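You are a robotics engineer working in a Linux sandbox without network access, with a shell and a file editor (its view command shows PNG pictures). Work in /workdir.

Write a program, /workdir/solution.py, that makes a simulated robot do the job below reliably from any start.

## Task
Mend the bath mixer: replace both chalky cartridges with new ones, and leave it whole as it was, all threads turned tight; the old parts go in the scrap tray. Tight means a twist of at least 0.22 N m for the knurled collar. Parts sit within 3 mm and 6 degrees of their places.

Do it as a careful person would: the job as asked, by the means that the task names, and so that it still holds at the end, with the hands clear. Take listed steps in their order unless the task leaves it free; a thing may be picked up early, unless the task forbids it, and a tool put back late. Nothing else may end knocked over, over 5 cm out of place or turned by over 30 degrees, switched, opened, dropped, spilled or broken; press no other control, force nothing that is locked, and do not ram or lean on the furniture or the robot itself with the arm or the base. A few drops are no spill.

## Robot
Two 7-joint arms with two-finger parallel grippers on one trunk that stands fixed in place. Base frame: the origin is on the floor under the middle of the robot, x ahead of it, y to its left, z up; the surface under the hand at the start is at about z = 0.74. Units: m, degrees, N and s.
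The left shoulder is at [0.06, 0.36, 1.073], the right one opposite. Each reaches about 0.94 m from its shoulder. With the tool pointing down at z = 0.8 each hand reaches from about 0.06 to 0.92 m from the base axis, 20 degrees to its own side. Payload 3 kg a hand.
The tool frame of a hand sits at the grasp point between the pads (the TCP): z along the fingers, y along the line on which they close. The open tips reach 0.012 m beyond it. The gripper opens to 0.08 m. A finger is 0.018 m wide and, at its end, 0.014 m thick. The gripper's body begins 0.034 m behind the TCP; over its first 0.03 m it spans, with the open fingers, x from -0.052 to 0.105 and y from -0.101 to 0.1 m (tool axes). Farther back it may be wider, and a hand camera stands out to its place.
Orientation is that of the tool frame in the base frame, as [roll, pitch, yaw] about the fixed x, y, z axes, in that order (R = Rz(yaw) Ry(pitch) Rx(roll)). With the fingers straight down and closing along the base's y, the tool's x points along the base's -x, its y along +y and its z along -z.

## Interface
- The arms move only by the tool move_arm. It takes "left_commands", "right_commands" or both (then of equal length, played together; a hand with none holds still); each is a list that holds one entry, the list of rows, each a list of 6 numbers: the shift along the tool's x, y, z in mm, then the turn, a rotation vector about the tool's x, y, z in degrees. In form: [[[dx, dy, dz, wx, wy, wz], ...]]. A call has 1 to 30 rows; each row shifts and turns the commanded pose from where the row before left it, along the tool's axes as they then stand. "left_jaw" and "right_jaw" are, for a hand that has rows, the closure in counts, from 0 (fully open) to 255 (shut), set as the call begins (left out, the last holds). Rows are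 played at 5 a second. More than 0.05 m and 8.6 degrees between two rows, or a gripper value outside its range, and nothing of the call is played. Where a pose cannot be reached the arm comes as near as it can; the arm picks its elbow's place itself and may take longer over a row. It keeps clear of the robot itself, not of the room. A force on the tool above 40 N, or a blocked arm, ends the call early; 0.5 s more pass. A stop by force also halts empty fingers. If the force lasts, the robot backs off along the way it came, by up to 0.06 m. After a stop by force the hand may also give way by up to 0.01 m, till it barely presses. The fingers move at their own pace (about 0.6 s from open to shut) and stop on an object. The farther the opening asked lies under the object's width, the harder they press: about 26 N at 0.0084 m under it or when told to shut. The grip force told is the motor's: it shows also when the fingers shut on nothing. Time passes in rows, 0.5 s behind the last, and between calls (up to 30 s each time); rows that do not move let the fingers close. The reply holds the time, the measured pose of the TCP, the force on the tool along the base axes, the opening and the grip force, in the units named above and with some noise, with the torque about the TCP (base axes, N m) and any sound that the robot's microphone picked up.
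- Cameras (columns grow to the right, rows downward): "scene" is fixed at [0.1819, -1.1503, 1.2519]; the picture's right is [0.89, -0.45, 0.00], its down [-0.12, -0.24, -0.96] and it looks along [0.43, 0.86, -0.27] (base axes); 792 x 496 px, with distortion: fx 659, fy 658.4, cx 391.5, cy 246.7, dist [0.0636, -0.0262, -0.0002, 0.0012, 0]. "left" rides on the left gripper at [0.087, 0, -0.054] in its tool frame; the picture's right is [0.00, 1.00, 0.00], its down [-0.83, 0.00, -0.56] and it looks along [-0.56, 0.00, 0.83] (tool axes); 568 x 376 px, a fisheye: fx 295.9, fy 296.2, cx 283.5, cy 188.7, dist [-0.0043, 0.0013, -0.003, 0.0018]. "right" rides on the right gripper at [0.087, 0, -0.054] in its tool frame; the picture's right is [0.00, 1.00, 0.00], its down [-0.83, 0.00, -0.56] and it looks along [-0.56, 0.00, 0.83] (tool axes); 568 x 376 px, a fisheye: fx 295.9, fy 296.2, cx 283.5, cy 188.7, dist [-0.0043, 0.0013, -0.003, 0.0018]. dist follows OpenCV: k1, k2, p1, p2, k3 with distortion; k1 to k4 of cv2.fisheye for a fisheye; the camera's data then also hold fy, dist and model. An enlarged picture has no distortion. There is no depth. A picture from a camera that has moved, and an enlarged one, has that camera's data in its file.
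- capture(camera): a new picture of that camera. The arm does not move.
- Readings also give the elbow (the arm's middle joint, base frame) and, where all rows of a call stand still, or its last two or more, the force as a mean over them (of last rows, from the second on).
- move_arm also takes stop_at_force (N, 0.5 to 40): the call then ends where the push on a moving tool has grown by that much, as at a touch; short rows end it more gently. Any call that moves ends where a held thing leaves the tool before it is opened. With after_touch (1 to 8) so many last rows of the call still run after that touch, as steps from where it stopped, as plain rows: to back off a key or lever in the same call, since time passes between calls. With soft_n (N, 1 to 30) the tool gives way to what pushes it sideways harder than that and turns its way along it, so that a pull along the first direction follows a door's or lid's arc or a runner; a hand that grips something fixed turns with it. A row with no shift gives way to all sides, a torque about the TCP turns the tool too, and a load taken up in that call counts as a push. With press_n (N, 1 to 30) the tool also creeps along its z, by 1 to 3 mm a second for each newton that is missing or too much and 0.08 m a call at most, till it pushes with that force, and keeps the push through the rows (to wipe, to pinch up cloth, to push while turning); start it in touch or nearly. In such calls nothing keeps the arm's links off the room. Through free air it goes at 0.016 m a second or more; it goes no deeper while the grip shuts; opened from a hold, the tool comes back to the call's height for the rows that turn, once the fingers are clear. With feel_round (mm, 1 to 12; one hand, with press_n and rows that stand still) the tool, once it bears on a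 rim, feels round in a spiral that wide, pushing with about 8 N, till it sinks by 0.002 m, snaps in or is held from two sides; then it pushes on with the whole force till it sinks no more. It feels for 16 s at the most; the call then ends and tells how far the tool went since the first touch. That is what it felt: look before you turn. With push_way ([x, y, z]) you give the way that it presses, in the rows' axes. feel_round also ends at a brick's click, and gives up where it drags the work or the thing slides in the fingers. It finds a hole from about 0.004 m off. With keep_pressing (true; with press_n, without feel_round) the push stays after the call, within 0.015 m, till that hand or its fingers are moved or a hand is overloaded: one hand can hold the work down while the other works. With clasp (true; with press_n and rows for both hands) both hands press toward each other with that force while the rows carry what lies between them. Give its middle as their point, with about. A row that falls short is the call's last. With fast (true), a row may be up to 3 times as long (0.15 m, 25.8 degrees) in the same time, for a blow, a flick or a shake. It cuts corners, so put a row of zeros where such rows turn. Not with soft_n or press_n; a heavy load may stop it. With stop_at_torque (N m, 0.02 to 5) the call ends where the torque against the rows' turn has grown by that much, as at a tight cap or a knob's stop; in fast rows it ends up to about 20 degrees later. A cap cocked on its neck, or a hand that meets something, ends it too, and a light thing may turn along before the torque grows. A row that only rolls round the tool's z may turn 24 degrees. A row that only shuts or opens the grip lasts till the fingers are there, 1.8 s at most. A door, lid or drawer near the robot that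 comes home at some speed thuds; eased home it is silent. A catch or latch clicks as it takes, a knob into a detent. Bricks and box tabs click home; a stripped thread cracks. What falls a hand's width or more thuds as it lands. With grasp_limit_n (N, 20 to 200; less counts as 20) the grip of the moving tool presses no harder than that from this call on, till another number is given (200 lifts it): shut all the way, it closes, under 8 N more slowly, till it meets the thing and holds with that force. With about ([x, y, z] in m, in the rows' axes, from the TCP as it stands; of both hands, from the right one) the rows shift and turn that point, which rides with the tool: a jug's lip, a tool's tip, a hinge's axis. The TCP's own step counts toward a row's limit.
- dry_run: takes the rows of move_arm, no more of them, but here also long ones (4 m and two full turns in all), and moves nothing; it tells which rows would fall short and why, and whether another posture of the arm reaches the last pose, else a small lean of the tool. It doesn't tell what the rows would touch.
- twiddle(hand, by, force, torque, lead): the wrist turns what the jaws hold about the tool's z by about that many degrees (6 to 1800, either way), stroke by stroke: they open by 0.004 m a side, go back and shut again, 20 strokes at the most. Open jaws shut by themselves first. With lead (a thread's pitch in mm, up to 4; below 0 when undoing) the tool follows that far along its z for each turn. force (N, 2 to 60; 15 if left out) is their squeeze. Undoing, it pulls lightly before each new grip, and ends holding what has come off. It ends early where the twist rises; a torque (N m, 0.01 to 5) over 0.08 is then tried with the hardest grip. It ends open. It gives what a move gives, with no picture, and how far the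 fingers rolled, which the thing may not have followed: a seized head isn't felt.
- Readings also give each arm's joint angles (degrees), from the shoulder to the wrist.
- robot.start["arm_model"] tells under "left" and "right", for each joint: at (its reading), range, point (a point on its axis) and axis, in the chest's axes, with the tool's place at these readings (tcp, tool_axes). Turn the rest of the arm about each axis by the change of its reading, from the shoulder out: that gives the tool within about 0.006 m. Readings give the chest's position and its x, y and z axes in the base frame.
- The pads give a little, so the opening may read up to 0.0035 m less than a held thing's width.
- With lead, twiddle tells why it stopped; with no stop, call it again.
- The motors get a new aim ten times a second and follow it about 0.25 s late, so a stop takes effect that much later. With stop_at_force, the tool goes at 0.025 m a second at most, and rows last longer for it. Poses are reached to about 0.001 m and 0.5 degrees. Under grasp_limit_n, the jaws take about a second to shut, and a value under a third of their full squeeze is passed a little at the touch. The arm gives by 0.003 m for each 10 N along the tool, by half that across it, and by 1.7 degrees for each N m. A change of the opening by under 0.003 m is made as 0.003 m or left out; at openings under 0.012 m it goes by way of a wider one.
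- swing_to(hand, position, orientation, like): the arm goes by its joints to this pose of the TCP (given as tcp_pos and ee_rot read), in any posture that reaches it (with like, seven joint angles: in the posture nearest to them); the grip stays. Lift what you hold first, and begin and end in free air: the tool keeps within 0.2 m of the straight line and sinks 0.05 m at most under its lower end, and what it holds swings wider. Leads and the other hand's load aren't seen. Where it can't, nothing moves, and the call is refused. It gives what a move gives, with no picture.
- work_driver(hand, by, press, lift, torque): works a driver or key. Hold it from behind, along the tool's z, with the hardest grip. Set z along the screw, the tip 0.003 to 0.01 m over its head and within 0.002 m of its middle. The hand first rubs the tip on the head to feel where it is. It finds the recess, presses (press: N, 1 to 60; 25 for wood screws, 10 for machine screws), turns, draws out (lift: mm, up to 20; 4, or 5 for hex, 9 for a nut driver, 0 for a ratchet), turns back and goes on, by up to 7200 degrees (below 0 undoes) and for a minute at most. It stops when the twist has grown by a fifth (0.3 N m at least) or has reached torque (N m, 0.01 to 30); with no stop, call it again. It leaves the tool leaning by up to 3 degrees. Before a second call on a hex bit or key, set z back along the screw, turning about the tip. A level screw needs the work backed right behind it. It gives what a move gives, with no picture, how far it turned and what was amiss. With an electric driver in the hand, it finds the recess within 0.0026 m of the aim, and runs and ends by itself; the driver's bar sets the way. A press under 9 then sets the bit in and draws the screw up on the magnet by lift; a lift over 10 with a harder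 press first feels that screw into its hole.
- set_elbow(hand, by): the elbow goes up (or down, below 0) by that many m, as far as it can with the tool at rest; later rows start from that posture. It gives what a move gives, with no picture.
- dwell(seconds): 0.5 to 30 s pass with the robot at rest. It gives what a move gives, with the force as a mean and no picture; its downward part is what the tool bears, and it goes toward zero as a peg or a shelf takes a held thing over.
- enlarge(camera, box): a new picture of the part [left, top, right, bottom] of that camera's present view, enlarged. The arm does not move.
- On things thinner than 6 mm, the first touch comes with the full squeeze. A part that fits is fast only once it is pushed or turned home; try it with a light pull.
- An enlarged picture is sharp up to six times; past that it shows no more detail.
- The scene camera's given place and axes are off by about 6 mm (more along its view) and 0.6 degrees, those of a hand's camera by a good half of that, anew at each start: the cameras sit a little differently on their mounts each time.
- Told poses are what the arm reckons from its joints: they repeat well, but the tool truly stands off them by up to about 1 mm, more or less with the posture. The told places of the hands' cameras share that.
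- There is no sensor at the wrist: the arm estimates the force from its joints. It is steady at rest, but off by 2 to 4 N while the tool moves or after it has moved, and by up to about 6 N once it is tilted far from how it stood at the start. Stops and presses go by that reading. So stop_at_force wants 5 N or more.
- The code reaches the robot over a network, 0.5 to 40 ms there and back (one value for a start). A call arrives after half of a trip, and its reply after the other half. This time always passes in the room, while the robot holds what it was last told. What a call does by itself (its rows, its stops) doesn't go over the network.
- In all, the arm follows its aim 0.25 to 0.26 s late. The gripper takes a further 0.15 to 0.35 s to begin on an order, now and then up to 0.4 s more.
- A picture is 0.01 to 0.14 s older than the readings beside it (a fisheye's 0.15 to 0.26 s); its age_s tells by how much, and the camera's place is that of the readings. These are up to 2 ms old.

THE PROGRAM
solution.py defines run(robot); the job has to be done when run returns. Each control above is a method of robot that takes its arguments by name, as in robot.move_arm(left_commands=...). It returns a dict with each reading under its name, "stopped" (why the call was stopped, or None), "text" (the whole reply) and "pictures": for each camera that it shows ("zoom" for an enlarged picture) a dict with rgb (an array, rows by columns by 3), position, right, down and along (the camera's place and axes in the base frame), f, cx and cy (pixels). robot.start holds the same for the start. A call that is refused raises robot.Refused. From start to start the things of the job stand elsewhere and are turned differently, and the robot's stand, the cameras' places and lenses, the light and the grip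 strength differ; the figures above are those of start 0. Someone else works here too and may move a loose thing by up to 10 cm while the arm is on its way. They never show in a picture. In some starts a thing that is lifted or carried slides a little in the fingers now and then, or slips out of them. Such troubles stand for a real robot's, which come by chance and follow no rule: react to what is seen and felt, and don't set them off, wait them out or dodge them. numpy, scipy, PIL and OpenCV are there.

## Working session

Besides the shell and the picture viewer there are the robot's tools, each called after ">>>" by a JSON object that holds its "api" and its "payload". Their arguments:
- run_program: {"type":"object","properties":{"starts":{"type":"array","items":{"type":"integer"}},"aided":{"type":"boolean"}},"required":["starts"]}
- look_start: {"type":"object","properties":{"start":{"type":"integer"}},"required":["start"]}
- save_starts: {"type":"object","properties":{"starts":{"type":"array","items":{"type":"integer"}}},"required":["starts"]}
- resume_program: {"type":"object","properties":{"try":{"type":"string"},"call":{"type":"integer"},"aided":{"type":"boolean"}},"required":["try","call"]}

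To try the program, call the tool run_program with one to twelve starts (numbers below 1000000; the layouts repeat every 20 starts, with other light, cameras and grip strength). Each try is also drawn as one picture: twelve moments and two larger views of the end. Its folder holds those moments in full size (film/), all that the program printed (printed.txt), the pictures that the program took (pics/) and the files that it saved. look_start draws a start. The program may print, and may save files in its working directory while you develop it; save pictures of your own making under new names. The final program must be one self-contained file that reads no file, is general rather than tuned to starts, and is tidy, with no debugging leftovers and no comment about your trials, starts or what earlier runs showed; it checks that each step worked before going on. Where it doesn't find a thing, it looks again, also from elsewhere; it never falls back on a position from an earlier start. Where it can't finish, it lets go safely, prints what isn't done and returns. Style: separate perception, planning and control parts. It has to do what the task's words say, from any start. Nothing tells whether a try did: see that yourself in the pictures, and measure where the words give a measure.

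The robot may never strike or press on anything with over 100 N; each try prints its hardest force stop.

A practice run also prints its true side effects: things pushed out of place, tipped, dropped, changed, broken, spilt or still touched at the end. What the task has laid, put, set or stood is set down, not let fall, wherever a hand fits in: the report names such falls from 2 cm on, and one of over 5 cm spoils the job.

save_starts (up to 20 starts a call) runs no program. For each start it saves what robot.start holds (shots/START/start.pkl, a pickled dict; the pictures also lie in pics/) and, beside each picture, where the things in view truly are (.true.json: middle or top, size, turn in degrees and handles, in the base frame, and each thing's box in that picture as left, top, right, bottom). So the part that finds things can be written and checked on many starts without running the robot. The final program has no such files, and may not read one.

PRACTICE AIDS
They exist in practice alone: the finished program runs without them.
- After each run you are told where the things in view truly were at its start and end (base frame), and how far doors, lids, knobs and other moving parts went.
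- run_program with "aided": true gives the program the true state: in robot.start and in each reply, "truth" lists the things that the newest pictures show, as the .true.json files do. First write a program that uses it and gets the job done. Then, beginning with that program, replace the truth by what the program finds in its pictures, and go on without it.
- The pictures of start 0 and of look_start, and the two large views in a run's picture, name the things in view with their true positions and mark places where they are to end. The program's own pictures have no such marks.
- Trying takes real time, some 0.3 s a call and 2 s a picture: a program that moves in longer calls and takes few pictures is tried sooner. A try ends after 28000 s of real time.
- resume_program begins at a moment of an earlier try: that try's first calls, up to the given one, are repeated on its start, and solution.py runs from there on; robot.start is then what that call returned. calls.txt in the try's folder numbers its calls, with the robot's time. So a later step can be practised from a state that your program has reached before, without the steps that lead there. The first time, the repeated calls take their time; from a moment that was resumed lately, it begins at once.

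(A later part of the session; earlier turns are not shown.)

```bash
cd /workdir && cat src/40_planning.py src/50_control.py
```

```text
# ======================================================================================================
# Planning: which hand takes a part how, and where it goes
# ======================================================================================================

DOWN = turn("y", 180)      # the tool pointing down, with its camera on the robot's side
SPARE_OPENING = 24 * MM    # how much wider than a part the jaws open,
TIGHT_OPENING = 10 * MM    # and how much where there is little room
CARRY_HEIGHT = 38 * MM     # of a load over the table
FREE_HEIGHT = 0.16         # of an empty hand over the table
MEETING = np.array([0.45, 0.0, 0.0])    # over this point one hand passes a part to the other
MARGIN = 3 * MM            # the least gap that a hand keeps
DRAG = 45 * MM             # how far a part is drawn out of a corner at one go
LEANS = (0, -12, 12, -24, 24, -34, 36, 48)
FINGERTIPS = ((0.0, (-14, 14)), (0.08, (40, 54)), (0.08, (-54, -40)))    # an opening, and the tip's span in mm


def tool_pose(position, yaw=0.0, lean=0.0):
    """The tool pointing down; a lean above 0 lifts its camera."""
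    return pose(position, turn("z", yaw) @ DOWN @ turn("y", lean))


def cheapest_first(options, surcharge):
    """The options, each given after its cost, by that cost plus a surcharge that is worked out as late as may be."""
    heap = [(cost, index, False, option) for index, (cost, option) in enumerate(options) if cost < np.inf]
    heapq.heapify(heap)
    while heap:
        cost, index, settled, option = heapq.heappop(heap)
        if settled:
            yield option
        elif (extra := surcharge(option)) < np.inf:
            heapq.heappush(heap, (cost + extra, index, True, option))


class Reach:
    """What an arm can reach, going by its model."""

    def __init__(self, start, side):
        model = start["arm_model"][side]
        points, tool = np.array(model["point"]), np.array(model["tool_axes"]).T
        self.shoulder = start["chest position"] + points[1] @ np.array(start["chest axes"])
        self.length = np.linalg.norm(points[3] - points[1]) + np.linalg.norm(points[5] - points[3])
        wrist = (points[5] - model["tcp"]) @ tool
        self.wrist_back, self.wrist_aside = -wrist[2], np.hypot(*wrist[:2])
        self.easy_joints = [float(angle) for angle in model["at"]]
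        self.mid_roll, self.roll_sense = np.mean(model["range"][6]), np.sign(model["axis"][6] @ tool[:, 2])
        self.easy_yaw = heading((tool @ DOWN.T)[:, 0]) + (self.mid_roll - model["at"][6]) * model["axis"][6][2]

    def wrist(self, tool):
        flange = apply(tool, (0, 0, -self.wrist_back))
        inward = self.shoulder - flange
        return flange + unit(inward - tool[:3, 2] * (inward @ tool[:3, 2])) * self.wrist_aside

    def split(self, tool):
        """The tool's yaw, within the turn that the wrist can make, and its lean as a rotation vector."""
        lean = unit(np.cross(-UP, tool[:3, 2])) * angle_between(-UP, tool[:3, 2])
        yaw = heading((nudge([0, 0, 0, *-lean])[:3, :3] @ tool[:3, :3] @ DOWN.T)[:, 0])
        return self.easy_yaw + wrap(yaw - self.easy_yaw), lean

    def strain(self, tool, yaw=0.0):
        """How awkward a pose is for the arm, or infinity; `yaw` is the tool's turn that suits best."""
        slack = self.length - np.linalg.norm(self.wrist(tool) - self.shoulder)
        own_yaw, lean = self.split(tool)
        if slack < 0.008 or abs(own_yaw - self.easy_yaw) > 150:
            return np.inf
        return max(0.0, 0.03 - slack) / 0.01 + abs(own_yaw - yaw) / 90 + np.linalg.norm(lean) / 8

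    def way(self, start, end, step, turn_step):
        """Poses from one to the other, with the wrist turning the way that it can."""
        (first_yaw, first_lean), (last_yaw, last_lean) = self.split(start), self.split(end)
        turning = abs(last_yaw - first_yaw) + np.linalg.norm(last_lean - first_lean)
        count = int(np.ceil(max(np.linalg.norm(end[:3, 3] - start[:3, 3]) / step, turning / turn_step, 1)))
        states = np.linspace([*start[:3, 3], first_yaw, *first_lean], [*end[:3, 3], last_yaw, *last_lean], count + 1)
        return [pose(state[:3], nudge([0, 0, 0, *state[4:]])[:3, :3] @ turn("z", state[3]) @ DOWN) for state in states[1:]]


class Relief:
    """The heights of some bodies as seen from straight above, on a map of small cells."""
    CELL, CORNER, SIZE = MARGIN / 2, np.array([0.15, -0.66]), (660, 880)

    def __init__(self, bodies):
        bodies = [Body(HOLLOW_TRAY, body.place) if body.solids is TRAY else body for body in bodies]
        points = np.vstack([np.zeros((1, 3)), *(body.skin(MARGIN) for body in bodies)])
        self.layers = [np.zeros(self.SIZE, np.float32)]
        np.maximum.at(self.layers[0], self.cells(points), points[:, 2])

    def cells(self, points):
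        return tuple(np.clip((points[:, :2] - self.CORNER) / self.CELL, 0, np.subtract(self.SIZE, 1)).astype(int).T)

    def rise(self, points, margins=1):
        """How far the points have to rise to keep that many margins from the bodies."""
        while len(self.layers) <= margins:
            self.layers.append(cv2.dilate(self.layers[-1], disc(2)) + np.float32(MARGIN))
        return float((self.layers[margins][self.cells(points)] - points[:, 2]).max())


@functools.cache
def hand_skin(opening_mm):
    return np.vstack([Body(jaws(opening_mm * MM), np.eye(4)).skin(), Body(WRIST, np.eye(4)).skin(10 * MM)])


@dataclass(eq=False)
class Goal:
    """Where a part is to be set down."""
    places: list
    holder: Thing = None
    keyed: bool = False        # whether its turn about its axis matters
    most_lean: float = 56.0    # of the tool
    tips: tuple = ()           # the angles by which the part may be tipped when it is let go


@dataclass
class Hold:
    """A way of taking a part."""
    hand: "Hand"
    tool: np.ndarray
    grasp: Grasp               # None if the fingers just take it as it comes
    opening: float
    drag: np.ndarray = None    # if it is not gripped at all: the way that a fingertip draws it


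class Planner:
    def __init__(self, world):
        self.world = world
        self.tried = []    # the tool poses tried since a part last came to hand or to rest

    def relief(self, but=()):
        return Relief(self.world.bodies(but) + self.world.hazards())

    def with_tap(self, part, holder):
        """The part and, if it is on a tap or meant for one, the tap and all that is on it."""
        return [part, holder, *self.world.held_by(holder)] if holder in self.world.taps else [part]

    @staticmethod
    def hull(hand, tool, opening):
        """Points on the outside of the hand and of its wrist."""
        joint = Body(JOINT, pose(hand.reach.wrist(tool)))
        return np.vstack([apply(tool, hand_skin(round(opening / MM))), joint.skin(10 * MM)])

    def crowding(self, hand, tool, opening, relief):
        """How tight it is for the hand to come straight down to that pose, from 0 on, or infinity."""
        hull = self.hull(hand, tool, opening)
        if hull[:, 2].min() < self.world.table + MARGIN or relief.rise(hull) > 0:
            return np.inf
        return 1.5 * sum(relief.rise(hull, margins) > 0 for margins in (2, 3, 4))

    def is_free(self, hand, tool):
        """Whether the open hand has reach and room at that pose."""
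        return hand.reach.strain(tool) < np.inf and self.relief().rise(self.hull(hand, tool, FULL_OPENING), 4) < 0

    def lookout(self, hand, spot, yaw, lean, distance):
        """The pose from which the hand's camera looks at that spot of the table, if the hand can take it."""
        target = np.array([*spot[:2], self.world.table])
        tool = tool_pose((0, 0, 0), yaw, lean)
        tool = shifted(tool, target - apply(tool @ hand.camera.in_tool, UP * distance))
        return tool if self.is_free(hand, tool) else None

    def clear_of_floor(self, tool, opening, part):
        """The tool pose, lifted if need be so that the fingers keep off what the part rests on."""
        floor = min(self.world.floor(part.middle)[2], part.body.skin()[:, 2].min())
        tips = apply(tool, lattice([-9.5 * MM, 9.5 * MM], np.array([-1, 1]) * (opening / 2 + 14 * MM), [12 * MM]))
        return lifted(tool, max(0.0, floor + MARGIN + 0.5 * MM - tips[:, 2].min()))

    def misgiving(self, tool):
        return 6 * sum(np.abs(tool - other)[:3, :3].max() < 0.35 and np.abs(tool - other)[:3, 3].max() < 0.015
                       for other in self.tried)

    def holds(self, hand, part):
        """The ways in which the hand can take the part squarely, the best first."""
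        place, kind, options = part.place, part.kind, []
        on_tap = part.holder in self.world.taps
        screwed = on_tap and kind is COLLARS and not part.lying
        if kind.period:
            closings = [(spun(place, 45 + 90 * quarter)[:3, 1], 0) for quarter in range(4)]
        elif part.lying:
            across = unit(np.cross(place[:3, 2], UP))
            closings = [(turn("z", side + off) @ across, abs(off) / 4) for side in (0, 180) for off in (0, -15, 15)]
        else:
            closings = [(turn("z", angle)[:, 1], 0) for angle in range(0, 360, 15)]
        grasps = kind.grasps[:1] if on_tap else kind.low_grasps * part.lying + kind.grasps
        leans = (0,) if screwed else (0, -6, 6, -12, 12, -20, 20, -30, 30, 40, 50)
        for (rank, grasp), (closing, skew), lean in itertools.product(enumerate(grasps), closings, leans):
            if abs(closing[2]) < 0.4:
                tool = backed(tool_pose(apply(place, UP * grasp.height), heading(closing) - 90, lean), grasp.beyond)
                tool = self.clear_of_floor(tool, grasp.width, part)
                cost = hand.reach.strain(tool, hand.reach.easy_yaw * screwed) + 5 * rank + skew + self.misgiving(tool)
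                if part.lying and part.tilt < 70:
                    cost += angle_between(tool[:3, 2], -place[:3, 2]) / 6
                options += [(cost + extra, Hold(hand, tool, grasp, grasp.width + spare))
                            for spare, extra in ((SPARE_OPENING, 0), (TIGHT_OPENING, 4))]
        relief = self.relief(self.with_tap(part, part.holder))
        return cheapest_first(options, lambda hold: self.crowding(hand, hold.tool, hold.opening, relief))

    def grabs(self, hand, part):
        """Any ways in which the fingers can get round a part that lies in a tight spot, the best first."""
        own, relief = Relief([part.body]), Relief(self.world.bodies([part]))
        skin, options = part.body.skin(2 * MM), []
        heights = [part.kind.height / 2, *(height for height in part.kind.ends if part.lying)]
        centres = [apply(part.place, UP * height) for height in heights]
        for centre, skew, lean, roll in itertools.product(centres, range(0, 360, 15), LEANS, (0, -9, 9, -18, 18)):
            tool = tool_pose(centre, heading(part.place[:3, 2]) + skew, lean) @ pose(rotation=turn("x", roll))
            local = apply(inverse(tool), skin)
            between = local[np.abs(local[:, 0]) < 15 * MM, 1]
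            least = np.ptp(between) + TIGHT_OPENING
            cost = hand.reach.strain(tool) + 3 * bool(skew % 90 and part.lying) + self.misgiving(tool)
            if least > FULL_OPENING or cost == np.inf:
                continue
            for opening, aside in ((least, 0), *itertools.product([(least + FULL_OPENING) / 2, FULL_OPENING], (-1, 1))):
                shift = (between.min() + between.max() + aside * (opening - least)) / 2
                moved = self.clear_of_floor(tool @ pose((0, shift, 0)), opening, part)
                if abs((inverse(moved) @ [*centre, 1])[2]) < 9 * MM:
                    options.append((cost + (opening - least) / 0.015, Hold(hand, moved, None, opening)))

        def crowding(hold):
            if own.rise(self.hull(hand, hold.tool, hold.opening)) > 0:
                return np.inf
            return max(self.crowding(hand, hold.tool, opening, relief) for opening in np.linspace(hold.opening, 0.02, 3))

        return cheapest_first(options, crowding)

    def drags(self, hand, part):
        """The ways in which a fingertip on top of the part can draw it toward the open, the best first."""
        others, skin = self.world.bodies([part]), part.body.skin(2 * MM)
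        relief, top = Relief(others), skin[skin[:, 2] > skin[:, 2].max() - MM].mean(axis=0)
        ways = np.array([turn("z", angle)[:, 0] * DRAG for angle in range(0, 360, 20)])

        def room(points):
            return np.min([body.distance(points) for body in others], axis=0)

        gains = room(part.middle + ways) - room(part.middle) - 0.3 * ways[:, 0]
        ways = [(gain, way) for gain, way in zip(gains, ways)
                if gain > 5 * MM and room(np.linspace(skin, skin + way, 4)[1:]).min() > -2 * MM]
        options = []
        for (opening, pad), yaw, lean, roll in itertools.product(FINGERTIPS, range(0, 360, 15), LEANS, (0, -12, 12)):
            tool = tool_pose((0, 0, 0), yaw, lean) @ pose(rotation=turn("x", roll))
            tips = apply(tool, lattice([-9.5, 9.5], pad, [12]) * MM)
            tool = shifted(tool, top - tips[tips[:, 2] < tips[:, 2].min() + MM].mean(axis=0))
            cost = self.crowding(hand, tool, opening, relief) + self.misgiving(tool)
            if cost < np.inf:
                options += [(cost + hand.reach.strain(tool) - gain / (5 * MM), Hold(hand, tool, None, opening, way))
                            for gain, way in ways]
        return cheapest_first(options, lambda hold: sum(
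            self.crowding(hand, shifted(hold.tool, share * hold.drag), hold.opening, relief) for share in (0.5, 1)))

    def is_blocked(self, hold, part):
        """Whether a known thing stands where the hand is to go."""
        bodies = self.world.bodies(self.with_tap(part, part.holder))
        return Relief(bodies).rise(self.hull(hold.hand, hold.tool, hold.opening), 0) > 0

    @staticmethod
    def follow(tool, part, before):
        """The tool pose that was meant for the part at the pose `before`, moved along with it."""
        if part.kind.period:
            yaw = heading((part.place[:3, :3] @ before[:3, :3].T)[:, 0])
        else:
            yaw = wrap(heading(part.place[:3, 2]) - heading(before[:3, 2])) if part.lying else 0.0
        return swivelled(shifted(tool, part.middle - apply(before, UP * part.kind.height / 2)), part.middle, yaw)

    def puts(self, hand, part, grip, width, goal):
        """The poses at which the hand can set the part down, the best first; `grip` is its pose in the tool."""
        kind, options, on_tap = part.kind, [], goal.holder in self.world.taps
        firm = abs(inverse(grip)[2, 3] - kind.grasps[0].height - kind.grasps[0].beyond) < 6 * MM
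        spins, tips = range(0, 360, 90 if goal.keyed else 15), (0, *goal.tips, *np.negative(goal.tips))
        for (rank, level), spin, tip in itertools.product(enumerate(goal.places), spins, tips):
            middle = apply(level, UP * kind.height / 2)
            place = swivelled(level, middle, spin)
            if tip:
                place = swivelled(place, middle, tip, (place @ inverse(grip))[:3, 1])
                place = lifted(place, level[2, 3] - Body(kind.solids, place).skin()[:, 2].min())
            tool = place @ inverse(grip)
            if angle_between(tool[:3, 2], -UP) <= goal.most_lean and (firm or not on_tap):
                cost = hand.reach.strain(tool) + 0.3 * rank + 3 * (goal.keyed and spin != 0) + abs(tip) / 2
                options.append((cost + self.misgiving(tool), place))
        relief = self.relief(self.with_tap(part, goal.holder))

        def crowding(place):
            if not on_tap and not self.has_room(part, place, goal.holder):
                return np.inf
            return self.crowding(hand, place @ inverse(grip), width + SPARE_OPENING, relief)

        return cheapest_first(options, crowding)

    @staticmethod
    def takes(taker, part, grip, width):
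        """The ways in which the other hand can take the part out of a hand, in that hand's tool frame."""
        options, giver = [], Body(jaws(width + SPARE_OPENING) + WRIST, np.eye(4))
        spins = heading(inverse(grip)[:3, 1]) + np.arange(0, 360, part.kind.period or 30)
        for (rank, grasp), spin, lean in itertools.product(enumerate(part.kind.grasps), spins, (0, -12, 12, -25, 25)):
            tool = grip @ backed(tool_pose(UP * grasp.height, spin, lean), grasp.beyond)
            options.append((5 * rank + abs(lean) / 4, Hold(taker, tool, grasp, grasp.width + SPARE_OPENING)))

        def crowding(hold):
            skin = Body(jaws(hold.opening), hold.tool).skin(), Body(WRIST, hold.tool).skin(10 * MM)
            shifts = 0, -0.02 * hold.tool[:3, 2], -0.05 * hold.tool[:3, 2], 0.02 * UP, 0.05 * UP
            gap = min(giver.distance(np.vstack(skin) + shift).min() for shift in shifts)
            return np.inf if gap < 4 * MM else max(0.0, 8 * MM - gap) / MM

        return cheapest_first(options, crowding)

    def meetings(self, giver, part, grip, width, taker):
        """Poses at which a hand can hold out its part, each with the hold that the other takes, the best first."""
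        relief, toward = self.relief(), unit((taker.reach.shoulder - giver.reach.shoulder) * [0, 1, 0])
        options = []
        for rank, hold in enumerate(itertools.islice(self.takes(taker, part, grip, width), 4)):
            for roll in range(0, 360, 15):
                tool = pose(MEETING + UP * self.world.table, turn("y", roll) @ turn_onto(UP - hold.tool[:3, 2], toward))
                hulls = [self.hull(giver, tool, width + SPARE_OPENING), Body(part.kind.solids, tool @ grip).skin()]
                hulls += [self.hull(taker, backed(tool @ hold.tool, back), hold.opening) for back in (0, 0.06, 0.12)]
                lift = self.lift(np.vstack(hulls), relief, CARRY_HEIGHT)
                tool = lifted(tool, lift + 0.01)
                strain = sum(hand.reach.strain(place, hand.reach.easy_yaw) for hand, place in ((giver, tool), (taker, tool @ hold.tool)))
                options.append((strain + 0.3 * rank + lift / 0.03, (tool, Hold(taker, tool @ hold.tool, hold.grasp, hold.opening))))
        return cheapest_first(options, lambda option: 0)

    @staticmethod
    def set_at(part, spot, upright):
        """The part's pose on a level surface at that spot: upright, or as it last lay."""
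        if upright or angle_between(part.rested[:3, 2], UP) < 50:
            return pose(spot)
        place = pose(-part.rested[:3, 2] * part.kind.height / 2, part.rested[:3, :3])
        return shifted(place, spot - UP * Body(part.kind.solids, place).skin()[:, 2].min())

    def on_table(self, part, near, hands, upright=True):
        """Free spots of the table, near a point, that all these hands reach with ease."""
        spots = lattice(np.arange(0.36, 0.72, 0.02), np.arange(-0.44, 0.45, 0.02), [self.world.table])
        room = np.min([body.distance(spots + UP * height) for body in self.world.bodies([part]) + self.world.hazards()
                       for height in (0.01, 0.05)], axis=0)
        costs = np.linalg.norm((spots - near)[:, :2], axis=1) + 5 * np.maximum(0.09 - room, 0) + np.where(room < 0.05, np.inf, 0)
        for hand in hands:
            distance = np.linalg.norm((spots - hand.reach.shoulder)[:, :2], axis=1)
            costs[(distance > hand.reach.length - 0.02) | (distance < 0.36)] = np.inf
        chosen = []
        while len(chosen) < 6 and costs.min() < np.inf:
            chosen.append(spots[costs.argmin()])
            costs[np.linalg.norm(spots - chosen[-1], axis=1) < 0.05] = np.inf
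        if not chosen:
            raise Trouble(f"the table has no room for the {part.name}")
        return Goal([self.set_at(part, spot, upright) for spot in chosen], tips=part.kind.settles * upright)

    def in_tray(self, part):
        """Spots well inside the tray, as far from what is in it as may be."""
        tray = self.world.tray
        spots = apply(tray.place, lattice([-0.024, 0, 0.024], [-0.024, 0, 0.024], [TRAY_FLOOR]))
        others = [other.body.distance(spots + UP * 0.01) for other in self.world.held_by(tray) if other is not part]
        room = np.min(others, axis=0) if others else 0.06 - np.abs(np.linalg.norm(spots - tray.middle, axis=1) - 0.026)
        return Goal([self.set_at(part, spot, False) for spot in spots[np.argsort(-room)]], tray, most_lean=35)

    def has_room(self, part, place, tray):
        """Whether the part would stand free at that pose, and well inside the tray if it is meant for that."""
        skin = Body(part.kind.solids, place).skin()
        if tray is not None and (tray.lost or np.abs(apply(inverse(tray.place), skin)[:, :2]).max() > 0.05):
            return False
        return all(body.distance(skin).min() > 4 * MM for body in self.world.bodies([part, tray]) + self.world.hazards())

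    @staticmethod
    def on_tap(part, tap):
        place = lifted(spun(tap.place, tap.handle_turn), part.kind.rest)
        return Goal([place], tap, keyed=bool(part.kind.period), most_lean=14)

    def lift(self, points, relief, least):
        """How far the points have to rise to keep well over the relief, and `least` over the table."""
        return max(relief.rise(points, 4), self.world.table + least - points[:, 2].min())

    def over_the_top(self, hand, way, relief):
        """The poses of a way, lifted into one arch over all that stands under it; a load is kept low."""
        load = [Body(part.kind.solids, part.local).skin() for part in self.world.held_by(hand)]
        opening, least = (hand.width, CARRY_HEIGHT) if load else (FULL_OPENING, FREE_HEIGHT)
        straight = np.array([tool[2, 3] for tool in way])
        heights = straight + [self.lift(np.vstack([self.hull(hand, tool, opening), *(apply(tool, skin) for skin in load)]),
                                        relief, least) for tool in way]
        heights = np.max([heights, np.r_[heights[1:], 0], np.r_[0, heights[:-1]]], axis=0)
        kept = [0, -1] if load else slice(None)
        heights[kept] = np.maximum(heights, straight)[kept]
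        heights = np.minimum(np.maximum.accumulate(heights), np.maximum.accumulate(heights[::-1])[::-1])
        return [lifted(tool, rise) for tool, rise in zip(way, heights - straight)]

    def routes(self, hand, target):
        """Ways from over the hand to over the target, the best first: a load goes round things rather than over them."""
        relief, start, reach = self.relief(), hand.place, hand.reach
        straight = [start, *reach.way(start, target, 0.015, 8)]
        ways = [straight]
        if self.world.held_by(hand) and level_distance(start[:3, 3], target[:3, 3]) > 0.1:
            for offset in lattice([-0.18, -0.12, -0.06, 0], [-0.12, -0.06, 0, 0.06, 0.12], [0]):
                corner = shifted(straight[len(straight) // 2], offset)
                if offset.any() and reach.strain(corner) < np.inf:
                    ways.append([start, *reach.way(start, corner, 0.015, 8), *reach.way(corner, target, 0.015, 8)])
        routes = [self.over_the_top(hand, way, relief) for way in ways]
        lowest = min(tool[2, 3] for route in routes for tool in route)

        def hazard(route):
            points = np.array([tool[:3, 3] for tool in route])
            return np.linalg.norm(np.diff(points[:, :2], axis=0), axis=1) @ (points[1:, 2] - lowest + 0.015)

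        hazards = [hazard(route) for route in routes]
        return [routes[index] for index in np.argsort(hazards)[:4] if hazards[index] < 0.9 * hazards[0]] + routes[:1]


# ======================================================================================================
# Control: the hands
# ======================================================================================================

FULL_OPENING = 0.08
STILL = [0.0] * 6
GIVE = 0.15 * MM       # how far the arm bends for each N from the side


def rows_through(start, poses):
    steps = [inverse(before) @ after for before, after in zip([start, *poses], poses)]
    return [[*map(float, step[:3, 3] / MM), *map(float, Rotation.from_matrix(step[:3, :3]).as_rotvec(degrees=True))]
            for step in steps]


class Hand:
    def __init__(self, robot, side):
        self.robot, self.side = robot, side
        self.read(robot.start)
        self.reach = Reach(robot.start, side)
        self.camera = Camera(robot, side, self.place)

    def read(self, reply):
        self.place = pose(reply[f"{self.side}_tcp_pos"], turn("xyz", reply[f"{self.side}_ee_rot"]))
        self.force = np.array(reply[f"{self.side}_ft_force"])
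        self.torque = np.array(reply[f"{self.side}_wrist_torque"])
        self.width = 0.0 if "left the tool" in reply.get("text", "") else reply[f"{self.side}_gripper_width"]
        self.joints = reply[f"{self.side}_joint angles"]
        return reply

    @property
    def twisted(self):
        """Whether the arm's shoulder is wound up, which narrows its reach."""
        return np.abs(self.joints[:3]).max() > 100

    def play(self, rows, opening=None, **options):
        """Plays the rows; tells why they were stopped, if they were."""
        if opening is not None:
            options[f"{self.side}_jaw"] = int(np.clip(round(255 * (1 - opening / FULL_OPENING)), 0, 255))
        for first in range(0, len(rows), 30):
            reply = self.read(self.robot.move_arm(**{f"{self.side}_commands": [rows[first:first + 30]]}, **options))
            if reply["stopped"]:
                return reply["stopped"]
        return None

    def way(self, poses, step, turn_step):
        return [tool for before, after in zip([self.place, *poses], poses)
                for tool in self.reach.way(before, after, step, turn_step)]

    def move(self, *poses, step=0.035, **options):
        return self.play(rows_through(self.place, self.way(poses, step, 8.4)) + [STILL], **options)

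    def shift(self, offset, step, **options):
        return self.move(shifted(self.place, offset), step=step, **options)

    def can_follow(self, poses):
        rows = rows_through(self.place, self.way(poses, 0.4, 60))
        return "fall short" not in self.robot.dry_run(**{f"{self.side}_commands": [rows]})["text"]

    def set_jaws(self, opening):
        self.play([STILL] * 5, opening)

    def align(self, miss, tolerance=0.3 * MM):
        """Shifts the tool until the offset that `miss` gives is small."""
        for gain in (1.0, 0.7, 0.6, 0.5, 0.5):
            if np.linalg.norm(miss()) < tolerance:
                break
            self.shift(gain * miss(), 0.01)

    def press(self, force, depth, miss=lambda: np.zeros(3)):
        """Goes down step by step until the tool bears what `force` gives or has gone that deep.

        The arm bends sideways under load, so each step also takes up the offset that `miss` gives.
        Tells how far the arm is bent at the end.
        """
        start, unloaded, sent = self.place[:3, 3], self.force, np.zeros(3)
        while -sent[2] < depth + 0.03:
            load = self.force - unloaded
            if load[2] > force() or start[2] - self.place[2, 3] > depth:
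                break
            aside = load * [1, 1, 0]
            step = 0.7 * miss() + unit(aside) * max(0.0, np.linalg.norm(aside) - 3.5) * GIVE
            step[2] = -2 * MM if load[2] < 21 else -1.2 * MM
            if self.shift(step, 1.2 * MM):
                return np.zeros(3)
            sent += step
        return self.place[:3, 3] - start - sent

    def push(self, *how):
        """Presses, and lets off again."""
        self.shift(self.press(*how), 3 * MM)

    def touch_down(self, depth):
        """Goes down slowly until the tool meets something, and takes its weight off that."""
        if self.shift(-UP * depth, 1.8 * MM, stop_at_force=6):
            self.shift(UP * MM, MM)

    def feel_round(self):
        """Feels for the hole round the point on which the held part bears."""
        self.play([STILL] * 5, press_n=8, feel_round=3, push_way=[*map(float, -self.place[2, :3])])

    def tug(self):
        """Pulls lightly at what the jaws hold; tells whether it came along, and lets off if not."""
        height, unloaded = self.place[2, 3], self.force[2]
        stopped = self.shift(UP * 6 * MM, 2 * MM)
        came = self.place[2, 3] > height + 4 * MM and self.force[2] > unloaded - 6
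        if not came and not stopped:
            self.shift(UP * (self.place[2, 3] - height - 6 * MM), 2 * MM)
        return came

    def twiddle(self, **options):
        return self.read(self.robot.twiddle(hand=self.side, **options))

    def unwind(self):
        """Rolls the tool back if the wrist is near an end of its range."""
        roll = self.joints[6] - self.reach.mid_roll
        if abs(roll) > 125:
            self.play([[0, 0, 0, 0, 0, float(-15 * np.sign(roll) * self.reach.roll_sense)]] * int(abs(roll) / 15 - 6) + [STILL])

    def untwist(self):
        """Goes back to the posture that the arm began with, at the same pose of the tool; it needs free air."""
        orientation = Rotation.from_matrix(self.place[:3, :3]).as_euler("xyz", degrees=True)
        with contextlib.suppress(self.robot.Refused):
            self.read(self.robot.swing_to(hand=self.side, position=self.place[:3, 3].tolist(),
                                          orientation=orientation.tolist(), like=self.reach.easy_joints))

    def wrench(self):
        """Turns what the jaws hold clockwise, as hard as their pads allow."""
        self.play([[0, 0, 0, 0, 0, 3.0]] * 5 + [STILL])
```

```bash
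cd /workdir && cat src/60_job.py
```

```text
# ======================================================================================================
# The job
# ======================================================================================================

LOOK_HEIGHT = 0.06     # how far over its grasp the hand takes its last look at a part
LOOK_OPENING = 0.056   # jaws this wide are out of the camera's way
PITCH = 2.0            # of the collar's thread, in mm
TIGHT = 0.22           # N m
ATTEMPTS = 10          # at moving one part
ROUNDS = 3             # through the whole job

# The views that cover the table: the spot looked at, the tool's yaw and the camera's distances.
OVERVIEW = ([(spot, 0, [0.48]) for spot in ((0.74, 0.12), (0.74, -0.12), (0.8, 0.34), (0.8, -0.34))]
            + [(spot, 0, [0.42]) for spot in ((0.48, 0.2), (0.48, -0.2), (0.8, 0.1), (0.8, -0.1))]
            + [((0.8, 0.0), yaw, [0.42]) for yaw in (80, -80)])
# The views of a tap: the tool's yaw, its lean and its distance.
TAP_VIEWS = ((0, -15, 0.15), (-55, 0, 0.075), (0, 0, 0.075), (70, 0, 0.075), (140, 0, 0.075), (140, 25, 0.09),
             (70, -20, 0.09))


class Job:
    def __init__(self, robot):
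        self.robot, self.world = robot, World()
        self.sight, self.planner = Sight(self.world), Planner(self.world)
        self.hands = [Hand(robot, side) for side in ("left", "right")]

    # ---- Getting about ----

    def nearest_hands(self, position):
        return sorted(self.hands, key=lambda hand: level_distance(hand.reach.shoulder, position))

    def retire(self, hand):
        """Takes the hand up and out of the other's way, with its arm at ease."""
        aside = tool_pose(hand.reach.shoulder * [1, 1.25, 1] + [0.38, 0, 0])
        if np.linalg.norm(hand.place[:3, 3] - aside[:3, 3]) > 0.02:
            hand.shift(UP * max(0.0, self.world.table + 0.26 - hand.place[2, 3]), 0.03)
            hand.unwind()
            hand.move(aside)
        if hand.twisted:
            hand.untwist()

    def other(self, hand):
        return self.hands[hand is self.hands[0]]

    def make_room(self, hand):
        self.retire(self.other(hand))

    def travel(self, hand, target, opening=None):
        """Goes over the top of all that stands in between, and down to the target."""
        self.make_room(hand)
        if level_distance(hand.place[:3, 3], target[:3, 3]) > 3 * MM or angle_between(hand.place[:3, 0], target[:3, 0]) > 3:
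            *detours, straight = self.planner.routes(hand, target)
            route = next((way for way in detours if hand.can_follow(way[::len(way) // 8 + 1])), straight)
            if route[0][2, 3] > hand.place[2, 3] + 2 * MM:
                self.go(hand, route[0], step=0.02)
            self.go(hand, *route[1:], step=0.03, opening=opening)
        self.go(hand, target, step=0.015, opening=opening)

    def go(self, hand, *poses, **options):
        stopped = hand.move(*poses, **options)
        self.feel_for_part(hand)
        miss = inverse(poses[-1]) @ hand.place
        if stopped or np.linalg.norm(miss[:3, 3]) > 0.01 or angle_between(miss[:3, 2], UP) > 4:
            raise Trouble(f"the {hand.side} hand {'met something' if stopped else 'fell short'}")

    def feel_for_part(self, hand):
        for part in self.world.held_by(hand):
            if hand.width < 4 * MM:
                self.world.lose(part)
                raise Trouble(f"the {part.name} slipped out")

    def confirm_grip(self, hand, part, tap=None):
        self.feel_for_part(hand)
        if not self.sight.check_grip(hand, part, tap):
            raise Trouble(f"the {part.name} does not show in the fingers")

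    # ---- Finding things ----

    def look_at(self, spot, yaw, distances):
        """Takes stock with a camera aimed at that spot of the table, if a hand can get there."""
        leans = (20, 0, -15) if distances[0] < 0.45 else (0, -15)
        for distance, hand, lean in itertools.product(distances, self.nearest_hands(spot), leans):
            tool = self.planner.lookout(hand, spot, yaw, lean, distance)
            if tool is not None and self.can_follow(hand, [tool]):
                self.travel(hand, tool, None if self.world.held_by(hand) else FULL_OPENING)
                return self.sight.take_stock(hand)

    def tap_views(self, hand, tap):
        """Takes the hand to one pose after another from which it sees the tap."""
        roomy = np.sign(hand.reach.easy_yaw)
        for yaw, lean, distance in TAP_VIEWS:
            tool = backed(tool_pose(apply(tap.place, UP * HANDLES.seat), yaw * roomy, lean), distance)
            if self.planner.is_free(hand, tool) and self.can_follow(hand, [tool]):
                self.travel(hand, tool, FULL_OPENING)
                yield

    def can_follow(self, hand, poses):
        self.make_room(hand)
        return hand.can_follow(poses)

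    def seek(self, things, near=None):
        """Looks round a point, if one is given, and then all over the table, and closer at what seems likely."""
        views, followed = [(near, yaw, [0.34]) for yaw in (0, 70, -70) if near is not None] + list(OVERVIEW), []
        while missing := [thing for thing in things if thing.lost]:
            if not views:
                raise Trouble(f"the {missing[0].name} is nowhere to be seen")
            self.look_at(*views.pop(0))
            for spot in (self.sight.hunches[thing] for thing in missing if thing in self.sight.hunches):
                if all(level_distance(spot, other) > 0.02 for other in followed):
                    followed.append(spot)
                    views[:0] = [(spot, yaw, [0.19, 0.25]) for yaw in (0, 80, -80)]

    def find_again(self, part):
        """Looks for a lost part: on the tap near which it was last, if so, and then on the table."""
        for tap in self.world.taps:
            if level_distance(part.middle, tap.middle) < 0.05:
                hand = self.nearest_hands(tap.middle)[0]
                for _ in itertools.islice(self.tap_views(hand, tap), 1, 3):
                    if self.sight.check_on_tap(hand, part, tap):
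                        return
        self.seek([part], part.middle)

    def measure_tap(self, hand, tap, doubt):
        """Looks at the whole tap from several sides, which also tells how the hand's camera is mounted.

        The tap's place is known to within `doubt` mm.  Tells in how many views it showed.
        """
        sightings, foot = [], np.array([*tap.place[:2, 3], self.world.table])
        for _ in self.tap_views(hand, tap):
            view = hand.camera.close(hand.place, Body(self.world.stack(tap), tap.place).skin(), 5 * MM)
            sighting = self.sight.fit_tap(hand, view, tap, reach=(10, 10, 8))
            if sighting.good:
                sightings.append((view, sighting.place))
                tap.note(pose(hand.camera.calibrate(sightings, foot, doubt), tap.place[:3, :3]))
            if len(sightings) > 2 and self.sight.check_on_tap(hand, tap.handle, tap):
                tap.handle_turn = heading(tap.handle.local[:3, 0])
        return len(sightings)

    # ---- Taking ----

    def free_spots(self, part, hands, upright):
        """A goal on the open table in front of the robot, from which all these hands can take the part."""
        near = np.mean([hand.reach.shoulder for hand in hands], axis=0) * [0, 0.6, 0] + [0.48, 0, 0]
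        return self.planner.on_table(part, near, hands, upright)

    def stages(self, part, hand, goal):
        """Where the hand may take the part, by preference.

        That is to its goal; upright to the table, where the hand nearest to the goal can take it afresh;
        or to the other hand, which can turn it over.
        """
        last = self.nearest_hands(goal.places[0][:3, 3])[0]
        return goal, self.free_spots(part, [hand, last], upright=True), self.other(hand)

    def leads_on(self, hold, part, stage):
        """Whether the hand can take the part with that hold, and get it to that stage."""
        hand, take, grip = hold.hand, hold.tool, inverse(hold.tool) @ part.place
        width = hold.grasp.width if hold.grasp else hold.opening
        if stage in self.hands:
            puts = (tool for tool, _ in self.planner.meetings(hand, part, grip, width, stage))
        else:
            puts = (place @ inverse(grip) for place in self.planner.puts(hand, part, grip, width, stage))
        return any(self.can_follow(hand, [lifted(take, 0.15), take, lifted(take, 0.1), lifted(put, 0.06), put])
                   for put in itertools.islice(puts, 2))

    def plan(self, part, goal):
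        """The hold that gets the part to the best stage; failing that, any that gets it out into the open."""
        hands = self.nearest_hands(part.middle)
        for hand in hands:
            if hand.twisted:
                self.retire(hand)
        holds = [list(itertools.islice(self.planner.holds(hand, part), 16)) for hand in hands]
        for stages in zip(*(self.stages(part, hand, goal) for hand in hands)):
            for stage, own in zip(stages, holds):
                for hold in own:
                    if self.leads_on(hold, part, stage):
                        return hold
        for hand in hands:
            stage = self.free_spots(part, [hand], upright=False)
            for hold in itertools.islice(self.planner.grabs(hand, part), 16):
                if self.leads_on(hold, part, stage):
                    return hold
        for hand in hands:
            for hold in itertools.islice(self.planner.drags(hand, part), 16):
                if self.can_follow(hand, [lifted(hold.tool, 0.15), hold.tool, shifted(hold.tool, hold.drag)]):
                    return hold
        self.world.lose(part)
        raise Trouble(f"no hand finds a way to move the {part.name}")

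    def approach(self, hold, part):
        """Brings the open hand over the part and looks whether all is as it was thought to be."""
        hand, before, world, planner = hold.hand, part.place, self.world, self.planner
        if part.holder not in world.taps:
            self.travel(hand, lifted(hold.tool, max(LOOK_HEIGHT, world.table + 0.21 - hold.tool[2, 3])), FULL_OPENING)
            self.sight.take_stock(hand)
            if part.lost or level_distance(part.place[:3, 3], before[:3, 3]) > 0.01:
                raise Trouble(f"the {part.name} has moved")
            for other in world.loose():
                if other is not part and not other.lost and other.body.distance(part.middle) < 0.06:
                    self.sight.check(hand, other)
        opening = max(hold.opening, LOOK_OPENING)
        rise = planner.relief(planner.with_tap(part, part.holder)).rise(planner.hull(hand, hold.tool, opening), 2)
        self.travel(hand, lifted(hold.tool, max(LOOK_HEIGHT, rise)), opening)
        if not self.sight.check(hand, part):
            world.lose(part)
            raise Trouble(f"the {part.name} has gone")
        hold.tool = planner.follow(hold.tool, part, before)
        if planner.is_blocked(hold, part):
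            raise Trouble(f"something is in the way of the {part.name}")
        self.go(hand, lifted(hold.tool, hand.place[2, 3] - hold.tool[2, 3]), opening=hold.opening)

    def close_on(self, hold, part):
        hand = hold.hand
        self.go(hand, hold.tool, step=0.005, stop_at_force=9)
        hand.align(lambda: hold.tool[:3, 3] - hand.place[:3, 3], 0.7 * MM)
        hand.set_jaws(0.0)
        if hand.width < 4 * MM or hold.grasp and not -4 < (hand.width - hold.grasp.width) / MM < (10 if part.lying else 3):
            hand.set_jaws(hold.opening)
            raise Trouble(f"the fingers missed the {part.name}")

    def pick(self, hold, part):
        """Takes the part off the table or off its tap."""
        hand, tap = hold.hand, part.holder
        self.planner.tried.append(hold.tool)
        self.approach(hold, part)
        self.close_on(hold, part)
        self.planner.tried.clear()
        if tap in self.world.taps:
            if part.kind is COLLARS and hold.grasp and part.local[2, 3] < COLLARS.rest + 3 * MM:
                self.unscrew(hand, tap)
            part.note(part.place, hand)
            self.draw_off(hand, part, tap)
            hand.unwind()
        else:
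            part.note(part.place, hand)
            self.go(hand, lifted(hand.place, 0.02), step=0.005)

    def drag(self, hold, part):
        """Presses a fingertip on the part and draws it along; where it ends is still to be seen."""
        hand = hold.hand
        self.planner.tried.append(hold.tool)
        self.approach(hold, part)
        self.go(hand, lifted(hold.tool, 5 * MM), step=0.005, stop_at_force=9)
        hand.press(lambda: 4.5, 9 * MM)
        hand.shift(hold.drag, 4 * MM)
        hand.shift(UP * LOOK_HEIGHT, 0.012)
        part.note(shifted(part.place, hold.drag))
        self.world.lose(part)

    def draw_off(self, hand, part, tap):
        """Pulls the held part up till it is clear of the tap; lets go if it sticks."""
        if hand.shift(UP * (self.world.top(tap) + 0.012 - part.place[2, 3]), 0.005):
            self.feel_for_part(hand)
            hand.set_jaws(part.kind.grasps[0].width + SPARE_OPENING)
            self.world.lose(part)
            raise Trouble(f"the {part.name} did not come along")

    def unscrew(self, hand, tap):
        """Undoes the collar, and ends holding it."""
        collar, grasp = tap.collar, COLLARS.grasps[0]
        tap.tight = False
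        for _ in range(10):
            if "come off" in hand.twiddle(by=-360, force=40, lead=-PITCH, torque=1.5)["text"]:
                collar.note(lifted(tap.place, hand.place[2, 3] - grasp.height - grasp.beyond - tap.place[2, 3]), tap)
                return
            self.regrip(hand, tap)
            start = hand.place[2, 3]
            if collar.local[2, 3] > COLLARS.rest - 0.7 * MM and hand.tug():
                collar.note(lifted(collar.place, hand.place[2, 3] - start), tap)
                return
        hand.set_jaws(grasp.width + SPARE_OPENING)
        raise Trouble(f"the {collar.name} does not come off")

    def regrip(self, hand, tap):
        """Looks how high the collar has come, and shuts the open fingers on it there."""
        grasp = COLLARS.grasps[0]
        hand.set_jaws(grasp.width + SPARE_OPENING)
        hand.unwind()
        self.sight.check_on_tap(hand, tap.collar, tap)
        hand.align(lambda: apply(tap.collar.place, UP * (grasp.height + grasp.beyond)) - hand.place[:3, 3], 0.5 * MM)
        hand.set_jaws(0.0)

    # ---- Setting down ----

    def put(self, hand, part, goal):
        """Sets the part that the hand holds down at the goal; tells whether the hand found a way to."""
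        for place in itertools.islice(self.planner.puts(hand, part, part.local, hand.width, goal), 6):
            tool = place @ inverse(part.local)
            if self.can_follow(hand, [lifted(hand.place, 0.03), lifted(tool, 0.06), tool]):
                self.planner.tried.append(tool)
                if goal.holder in self.world.taps:
                    self.fit_on(hand, part, place, goal.holder)
                else:
                    self.survey_spot(hand, part, place, goal.holder)
                    self.stand(hand, part, place, goal.holder)
                return True
        return False

    def hand_over(self, giver, part, taker):
        """Lets the other hand take the part by its top; tells whether the two found a way to."""
        grip = part.local
        meetings = itertools.islice(self.planner.meetings(giver, part, grip, giver.width, taker), 12)
        tool, hold = next(((tool, hold) for tool, hold in meetings
                           if self.can_follow(giver, [lifted(giver.place, 0.06), tool, backed(tool, 0.1)])
                           and taker.can_follow([backed(hold.tool, 0.12), hold.tool])), (None, None))
        if hold is None:
            return False
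        self.travel(giver, tool)
        self.confirm_grip(giver, part)
        if angle_between(grip[:3, 2], part.local[:3, 2]) > 4 or np.linalg.norm((grip - part.local)[:3, 3]) > 3 * MM:
            raise Trouble(f"the {part.name} has slid in the fingers")
        point = UP * hold.grasp.height
        hold.tool = shifted(hold.tool, apply(part.place, point) - apply(tool @ grip, point))
        try:
            self.go(taker, lifted(backed(hold.tool, 0.12), 0.05), backed(hold.tool, 0.12), opening=hold.opening)
            self.go(taker, backed(hold.tool, 0.05), step=0.015)
            self.close_on(hold, part)
            giver.set_jaws(giver.width + SPARE_OPENING)
            part.note(part.place, taker)
        finally:
            empty = self.other(part.holder)
            empty.move(backed(empty.place, 0.1), step=0.012)
        return True

    def survey_spot(self, hand, part, place, tray):
        """Carries the part over its spot, and looks whether that is still free, and still in the tray."""
        tool = place @ inverse(part.local)
        self.travel(hand, lifted(tool, CARRY_HEIGHT))
        self.confirm_grip(hand, part)
        self.sight.take_stock(hand)
        if tray is not None and not tray.lost and not self.sight.check(hand, tray):
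            self.world.lose(tray)
        crowding = self.planner.crowding(hand, tool, hand.width + SPARE_OPENING, self.planner.relief())
        if crowding == np.inf or not self.planner.has_room(part, place, tray):
            raise Trouble(f"the spot for the {part.name} is no longer fit")

    def carry(self, hand, part, place):
        """Moves the held part, by a short straight way, to that pose."""
        self.go(hand, place @ inverse(part.local), step=0.01)

    def stand(self, hand, part, place, tray):
        """Sets the part down on the table or in the tray."""
        for _ in range(3):
            self.carry(hand, part, lifted(place, 4 * MM))
            hand.push(lambda: 3.5, 10 * MM)
            self.confirm_grip(hand, part)
            offset = (part.place - place)[:3, 3]
            if angle_between(part.place[:3, 2], place[:3, 2]) < 5 and offset[2] < 3 * MM:
                return self.release(hand, part, shifted(place, offset * [1, 1, 0]), tray)
            self.go(hand, lifted(hand.place, 0.015), step=0.005)
        raise Trouble(f"the {part.name} does not come to stand")

    def lay_down(self, hand, part):
        """Sets the part down by feel on the open table, if possible the way up that it was taken."""
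        goal = self.free_spots(part, [hand], upright=False)
        places = itertools.islice(self.planner.puts(hand, part, part.local, hand.width, goal), 8)
        tool = next((tool for tool in (place @ inverse(part.local) for place in places)
                     if self.can_follow(hand, [lifted(hand.place, 0.03), lifted(tool, 0.06), tool])),
                    tool_pose(goal.places[0][:3, 3] + UP * 0.02))
        self.travel(hand, lifted(tool, 0.04))
        hand.touch_down(0.05)
        self.release(hand, part, part.place, None)

    def fit_on(self, hand, part, place, tap):
        """Slides the part onto its tap and pushes it down."""
        kind, seated, top = part.kind, inverse(tap.place) @ place, self.world.top(tap) - tap.place[2, 3]

        def at(height):
            return lifted(tap.place @ seated, height - kind.rest)

        def height():
            return part.place[2, 3] - tap.place[2, 3]

        def miss():
            return (tap.place[:3, 3] - part.place[:3, 3]) * [1, 1, 0]

        def force():
            return kind.push if height() < kind.entry - 4 * MM else min(kind.push, 15)

        self.travel(hand, at(top + 0.015) @ inverse(part.local))
        for attempt in range(3):
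            self.confirm_grip(hand, part, tap)
            self.carry(hand, part, at(top + 0.006))
            if top > kind.entry:
                self.carry(hand, part, at(kind.entry + 0.006))
            self.confirm_grip(hand, part, tap)
            if part.tilt > 1:
                self.carry(hand, part, at(kind.entry + 0.006))
            hand.align(miss, 0.4 * MM)
            hand.push(force, height() - kind.rest + 5 * MM, miss)
            if attempt and height() > kind.entry - 4 * MM:
                hand.feel_round()
                hand.push(force, height() - kind.rest + 5 * MM, miss)
            self.feel_for_part(hand)
            if height() < kind.rest + 3 * MM:
                return self.release(hand, part, at(kind.rest), tap)
            self.draw_off(hand, part, tap)
        raise Trouble(f"the {part.name} does not go onto the {tap.name}")

    def release(self, hand, part, place, holder):
        """Lets go of the part at that pose, draws back, and looks whether it stays there."""
        hand.set_jaws(hand.width + SPARE_OPENING)
        part.note(place, holder)
        self.planner.tried.clear()
        self.go(hand, lifted(hand.place, 0.03), step=0.01)
        self.go(hand, lifted(hand.place, LOOK_HEIGHT - 0.03), opening=max(hand.width, LOOK_OPENING))
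        if not self.sight.check(hand, part):
            self.world.lose(part)
            raise Trouble(f"the {part.name} is not where it was put")

    def advance(self, part, goal):
        """Takes the part, unless a hand has it, and gets it as far toward the goal as that hand can."""
        square = True
        if part.holder not in self.hands:
            hold = self.plan(part, goal)
            if hold.drag is not None:
                return self.drag(hold, part)
            self.pick(hold, part)
            square = hold.grasp is not None
        hand = part.holder
        self.feel_for_part(hand)
        stages = self.stages(part, hand, goal) if square and self.sight.check_grip(hand, part) else ()
        if not any((self.hand_over if stage in self.hands else self.put)(hand, part, stage) for stage in stages):
            self.lay_down(hand, part)

    def bring(self, part, find_goal, arrived):
        """Moves the part to the goal that find_goal gives, starting afresh where something goes wrong."""
        for _ in range(ATTEMPTS):
            if part.lost:
                self.find_again(part)
            if arrived():
                return
            self.seek([self.world.tray], self.world.tray.middle)
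            try:
                self.advance(part, find_goal())
            except Trouble as trouble:
                print(f"Trying again, as {trouble}.")
        if part.lost or not arrived():
            raise Trouble(f"the {part.name} did not get to its place")

    # ---- The steps ----

    def park(self, part, tap):
        hand = self.nearest_hands(tap.middle)[0]
        near = tap.middle + [-0.2, 0.08 * np.sign(hand.reach.shoulder[1]), 0]
        self.bring(part, lambda: self.planner.on_table(part, near, [hand]), lambda: part.holder is None)

    def scrap(self, part):
        self.bring(part, lambda: self.planner.in_tray(part), lambda: part.holder is self.world.tray)

    def mount(self, part, tap):
        self.bring(part, lambda: self.planner.on_tap(part, tap), lambda: tap.bears(part, part.kind.rest + 2 * MM))

    def tighten(self, tap):
        """Screws the collar down until it bears a good deal more than the twist that is asked for, and stays put."""
        hand, collar = self.nearest_hands(tap.middle)[0], tap.collar
        hold = next(self.planner.holds(hand, collar), None)
        if hold is None:
            raise Trouble(f"the {hand.side} hand has no room at the {collar.name}")
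        self.approach(hold, collar)
        self.close_on(hold, collar)
        wrenched = False
        for _ in range(10):
            reply = hand.twiddle(by=360, force=30, lead=PITCH, torque=1.4 * TIGHT)
            resists = "rose" in reply["text"]
            tap.tight = resists and wrenched and abs(reply["fingers rolled"]) < 15
            if tap.tight:
                break
            self.regrip(hand, tap)
            wrenched = resists and tap.bears(collar)
            if wrenched:
                hand.wrench()
        self.release(hand, collar, collar.place, tap)
        if not tap.tight:
            raise Trouble(f"the {collar.name} does not get tight")

    def survey(self):
        """Finds the mixer, the new cartridges and the tray, and measures the taps."""
        world = self.world
        self.seek([*world.taps, *world.spares, world.tray])
        owners = [self.nearest_hands(tap.middle)[0] for tap in world.taps]
        for hand, tap in zip(owners, world.taps):
            if self.measure_tap(hand, tap, doubt=30) < 3:
                raise Trouble(f"the {tap.name} does not show well")
        for hand in set(self.hands) - set(owners):
            self.measure_tap(hand, min(world.taps, key=lambda tap: level_distance(tap.middle, hand.reach.shoulder)), 1)
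        hot, cold = (tap.place[:3, 3] for tap in world.taps)
        world.mixer = pose([*(hot + cold)[:2] / 2, world.table], turn("z", heading(hot - cold) - 90))
        for tap, spare in zip(world.taps, sorted(world.spares, key=lambda spare: -spare.middle[1])):
            tap.new = spare

    def mend(self):
        """Does, in their order, those steps that are still to do."""
        taps = self.world.taps
        for tap in taps[::-1]:
            if tap.handle.holder is tap and not tap.tight:
                self.park(tap.handle, tap)
        for tap in taps:
            if tap.collar.holder is tap and not tap.bears(tap.new):
                self.park(tap.collar, tap)
        for tap in taps[::-1]:
            self.scrap(tap.old)
        for tap in sorted(taps, key=lambda tap: -tap.new.middle[0]):
            self.mount(tap.new, tap)
        for tap in taps[::-1]:
            self.mount(tap.collar, tap)
            if not tap.tight:
                self.tighten(tap)
        for tap in taps:
            self.mount(tap.handle, tap)

    def inspect(self):
        """Looks once more at the taps and into the tray."""
        world = self.world
        for tap in world.taps[::-1]:
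            unseen = [part for part in (tap.handle, tap.collar) if part.holder is tap]
            hand = self.nearest_hands(tap.middle)[0]
            for _ in itertools.islice(self.tap_views(hand, tap), 3):
                unseen = [part for part in unseen if not self.sight.check_on_tap(hand, part, tap)]
                if not unseen:
                    break
            for part in unseen:
                world.lose(part)
        self.look_at(world.tray.middle, 0, [0.34])

    def let_go(self, hand):
        """Sets down what the hand holds, and takes the hand away."""
        for part in self.world.held_by(hand):
            with contextlib.suppress(Trouble, self.robot.Refused):
                self.lay_down(hand, part)
        for part in self.world.held_by(hand):
            hand.touch_down(hand.place[2, 3] - self.world.table)
            hand.set_jaws(FULL_OPENING)
            self.world.lose(part)
        self.retire(hand)


def run(robot):
    job = Job(robot)
    for _ in range(ROUNDS):
        try:
            if any(tap.new is None for tap in job.world.taps):
                job.survey()
            job.mend()
            job.inspect()
        except (Trouble, robot.Refused) as trouble:
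            print(f"Taking stock, as {trouble}.")
        if not any(job.world.faults()):
            break
    for hand in job.hands:
        job.let_go(hand)
    print("\n".join(job.world.faults()) or "The mixer is mended.")
```

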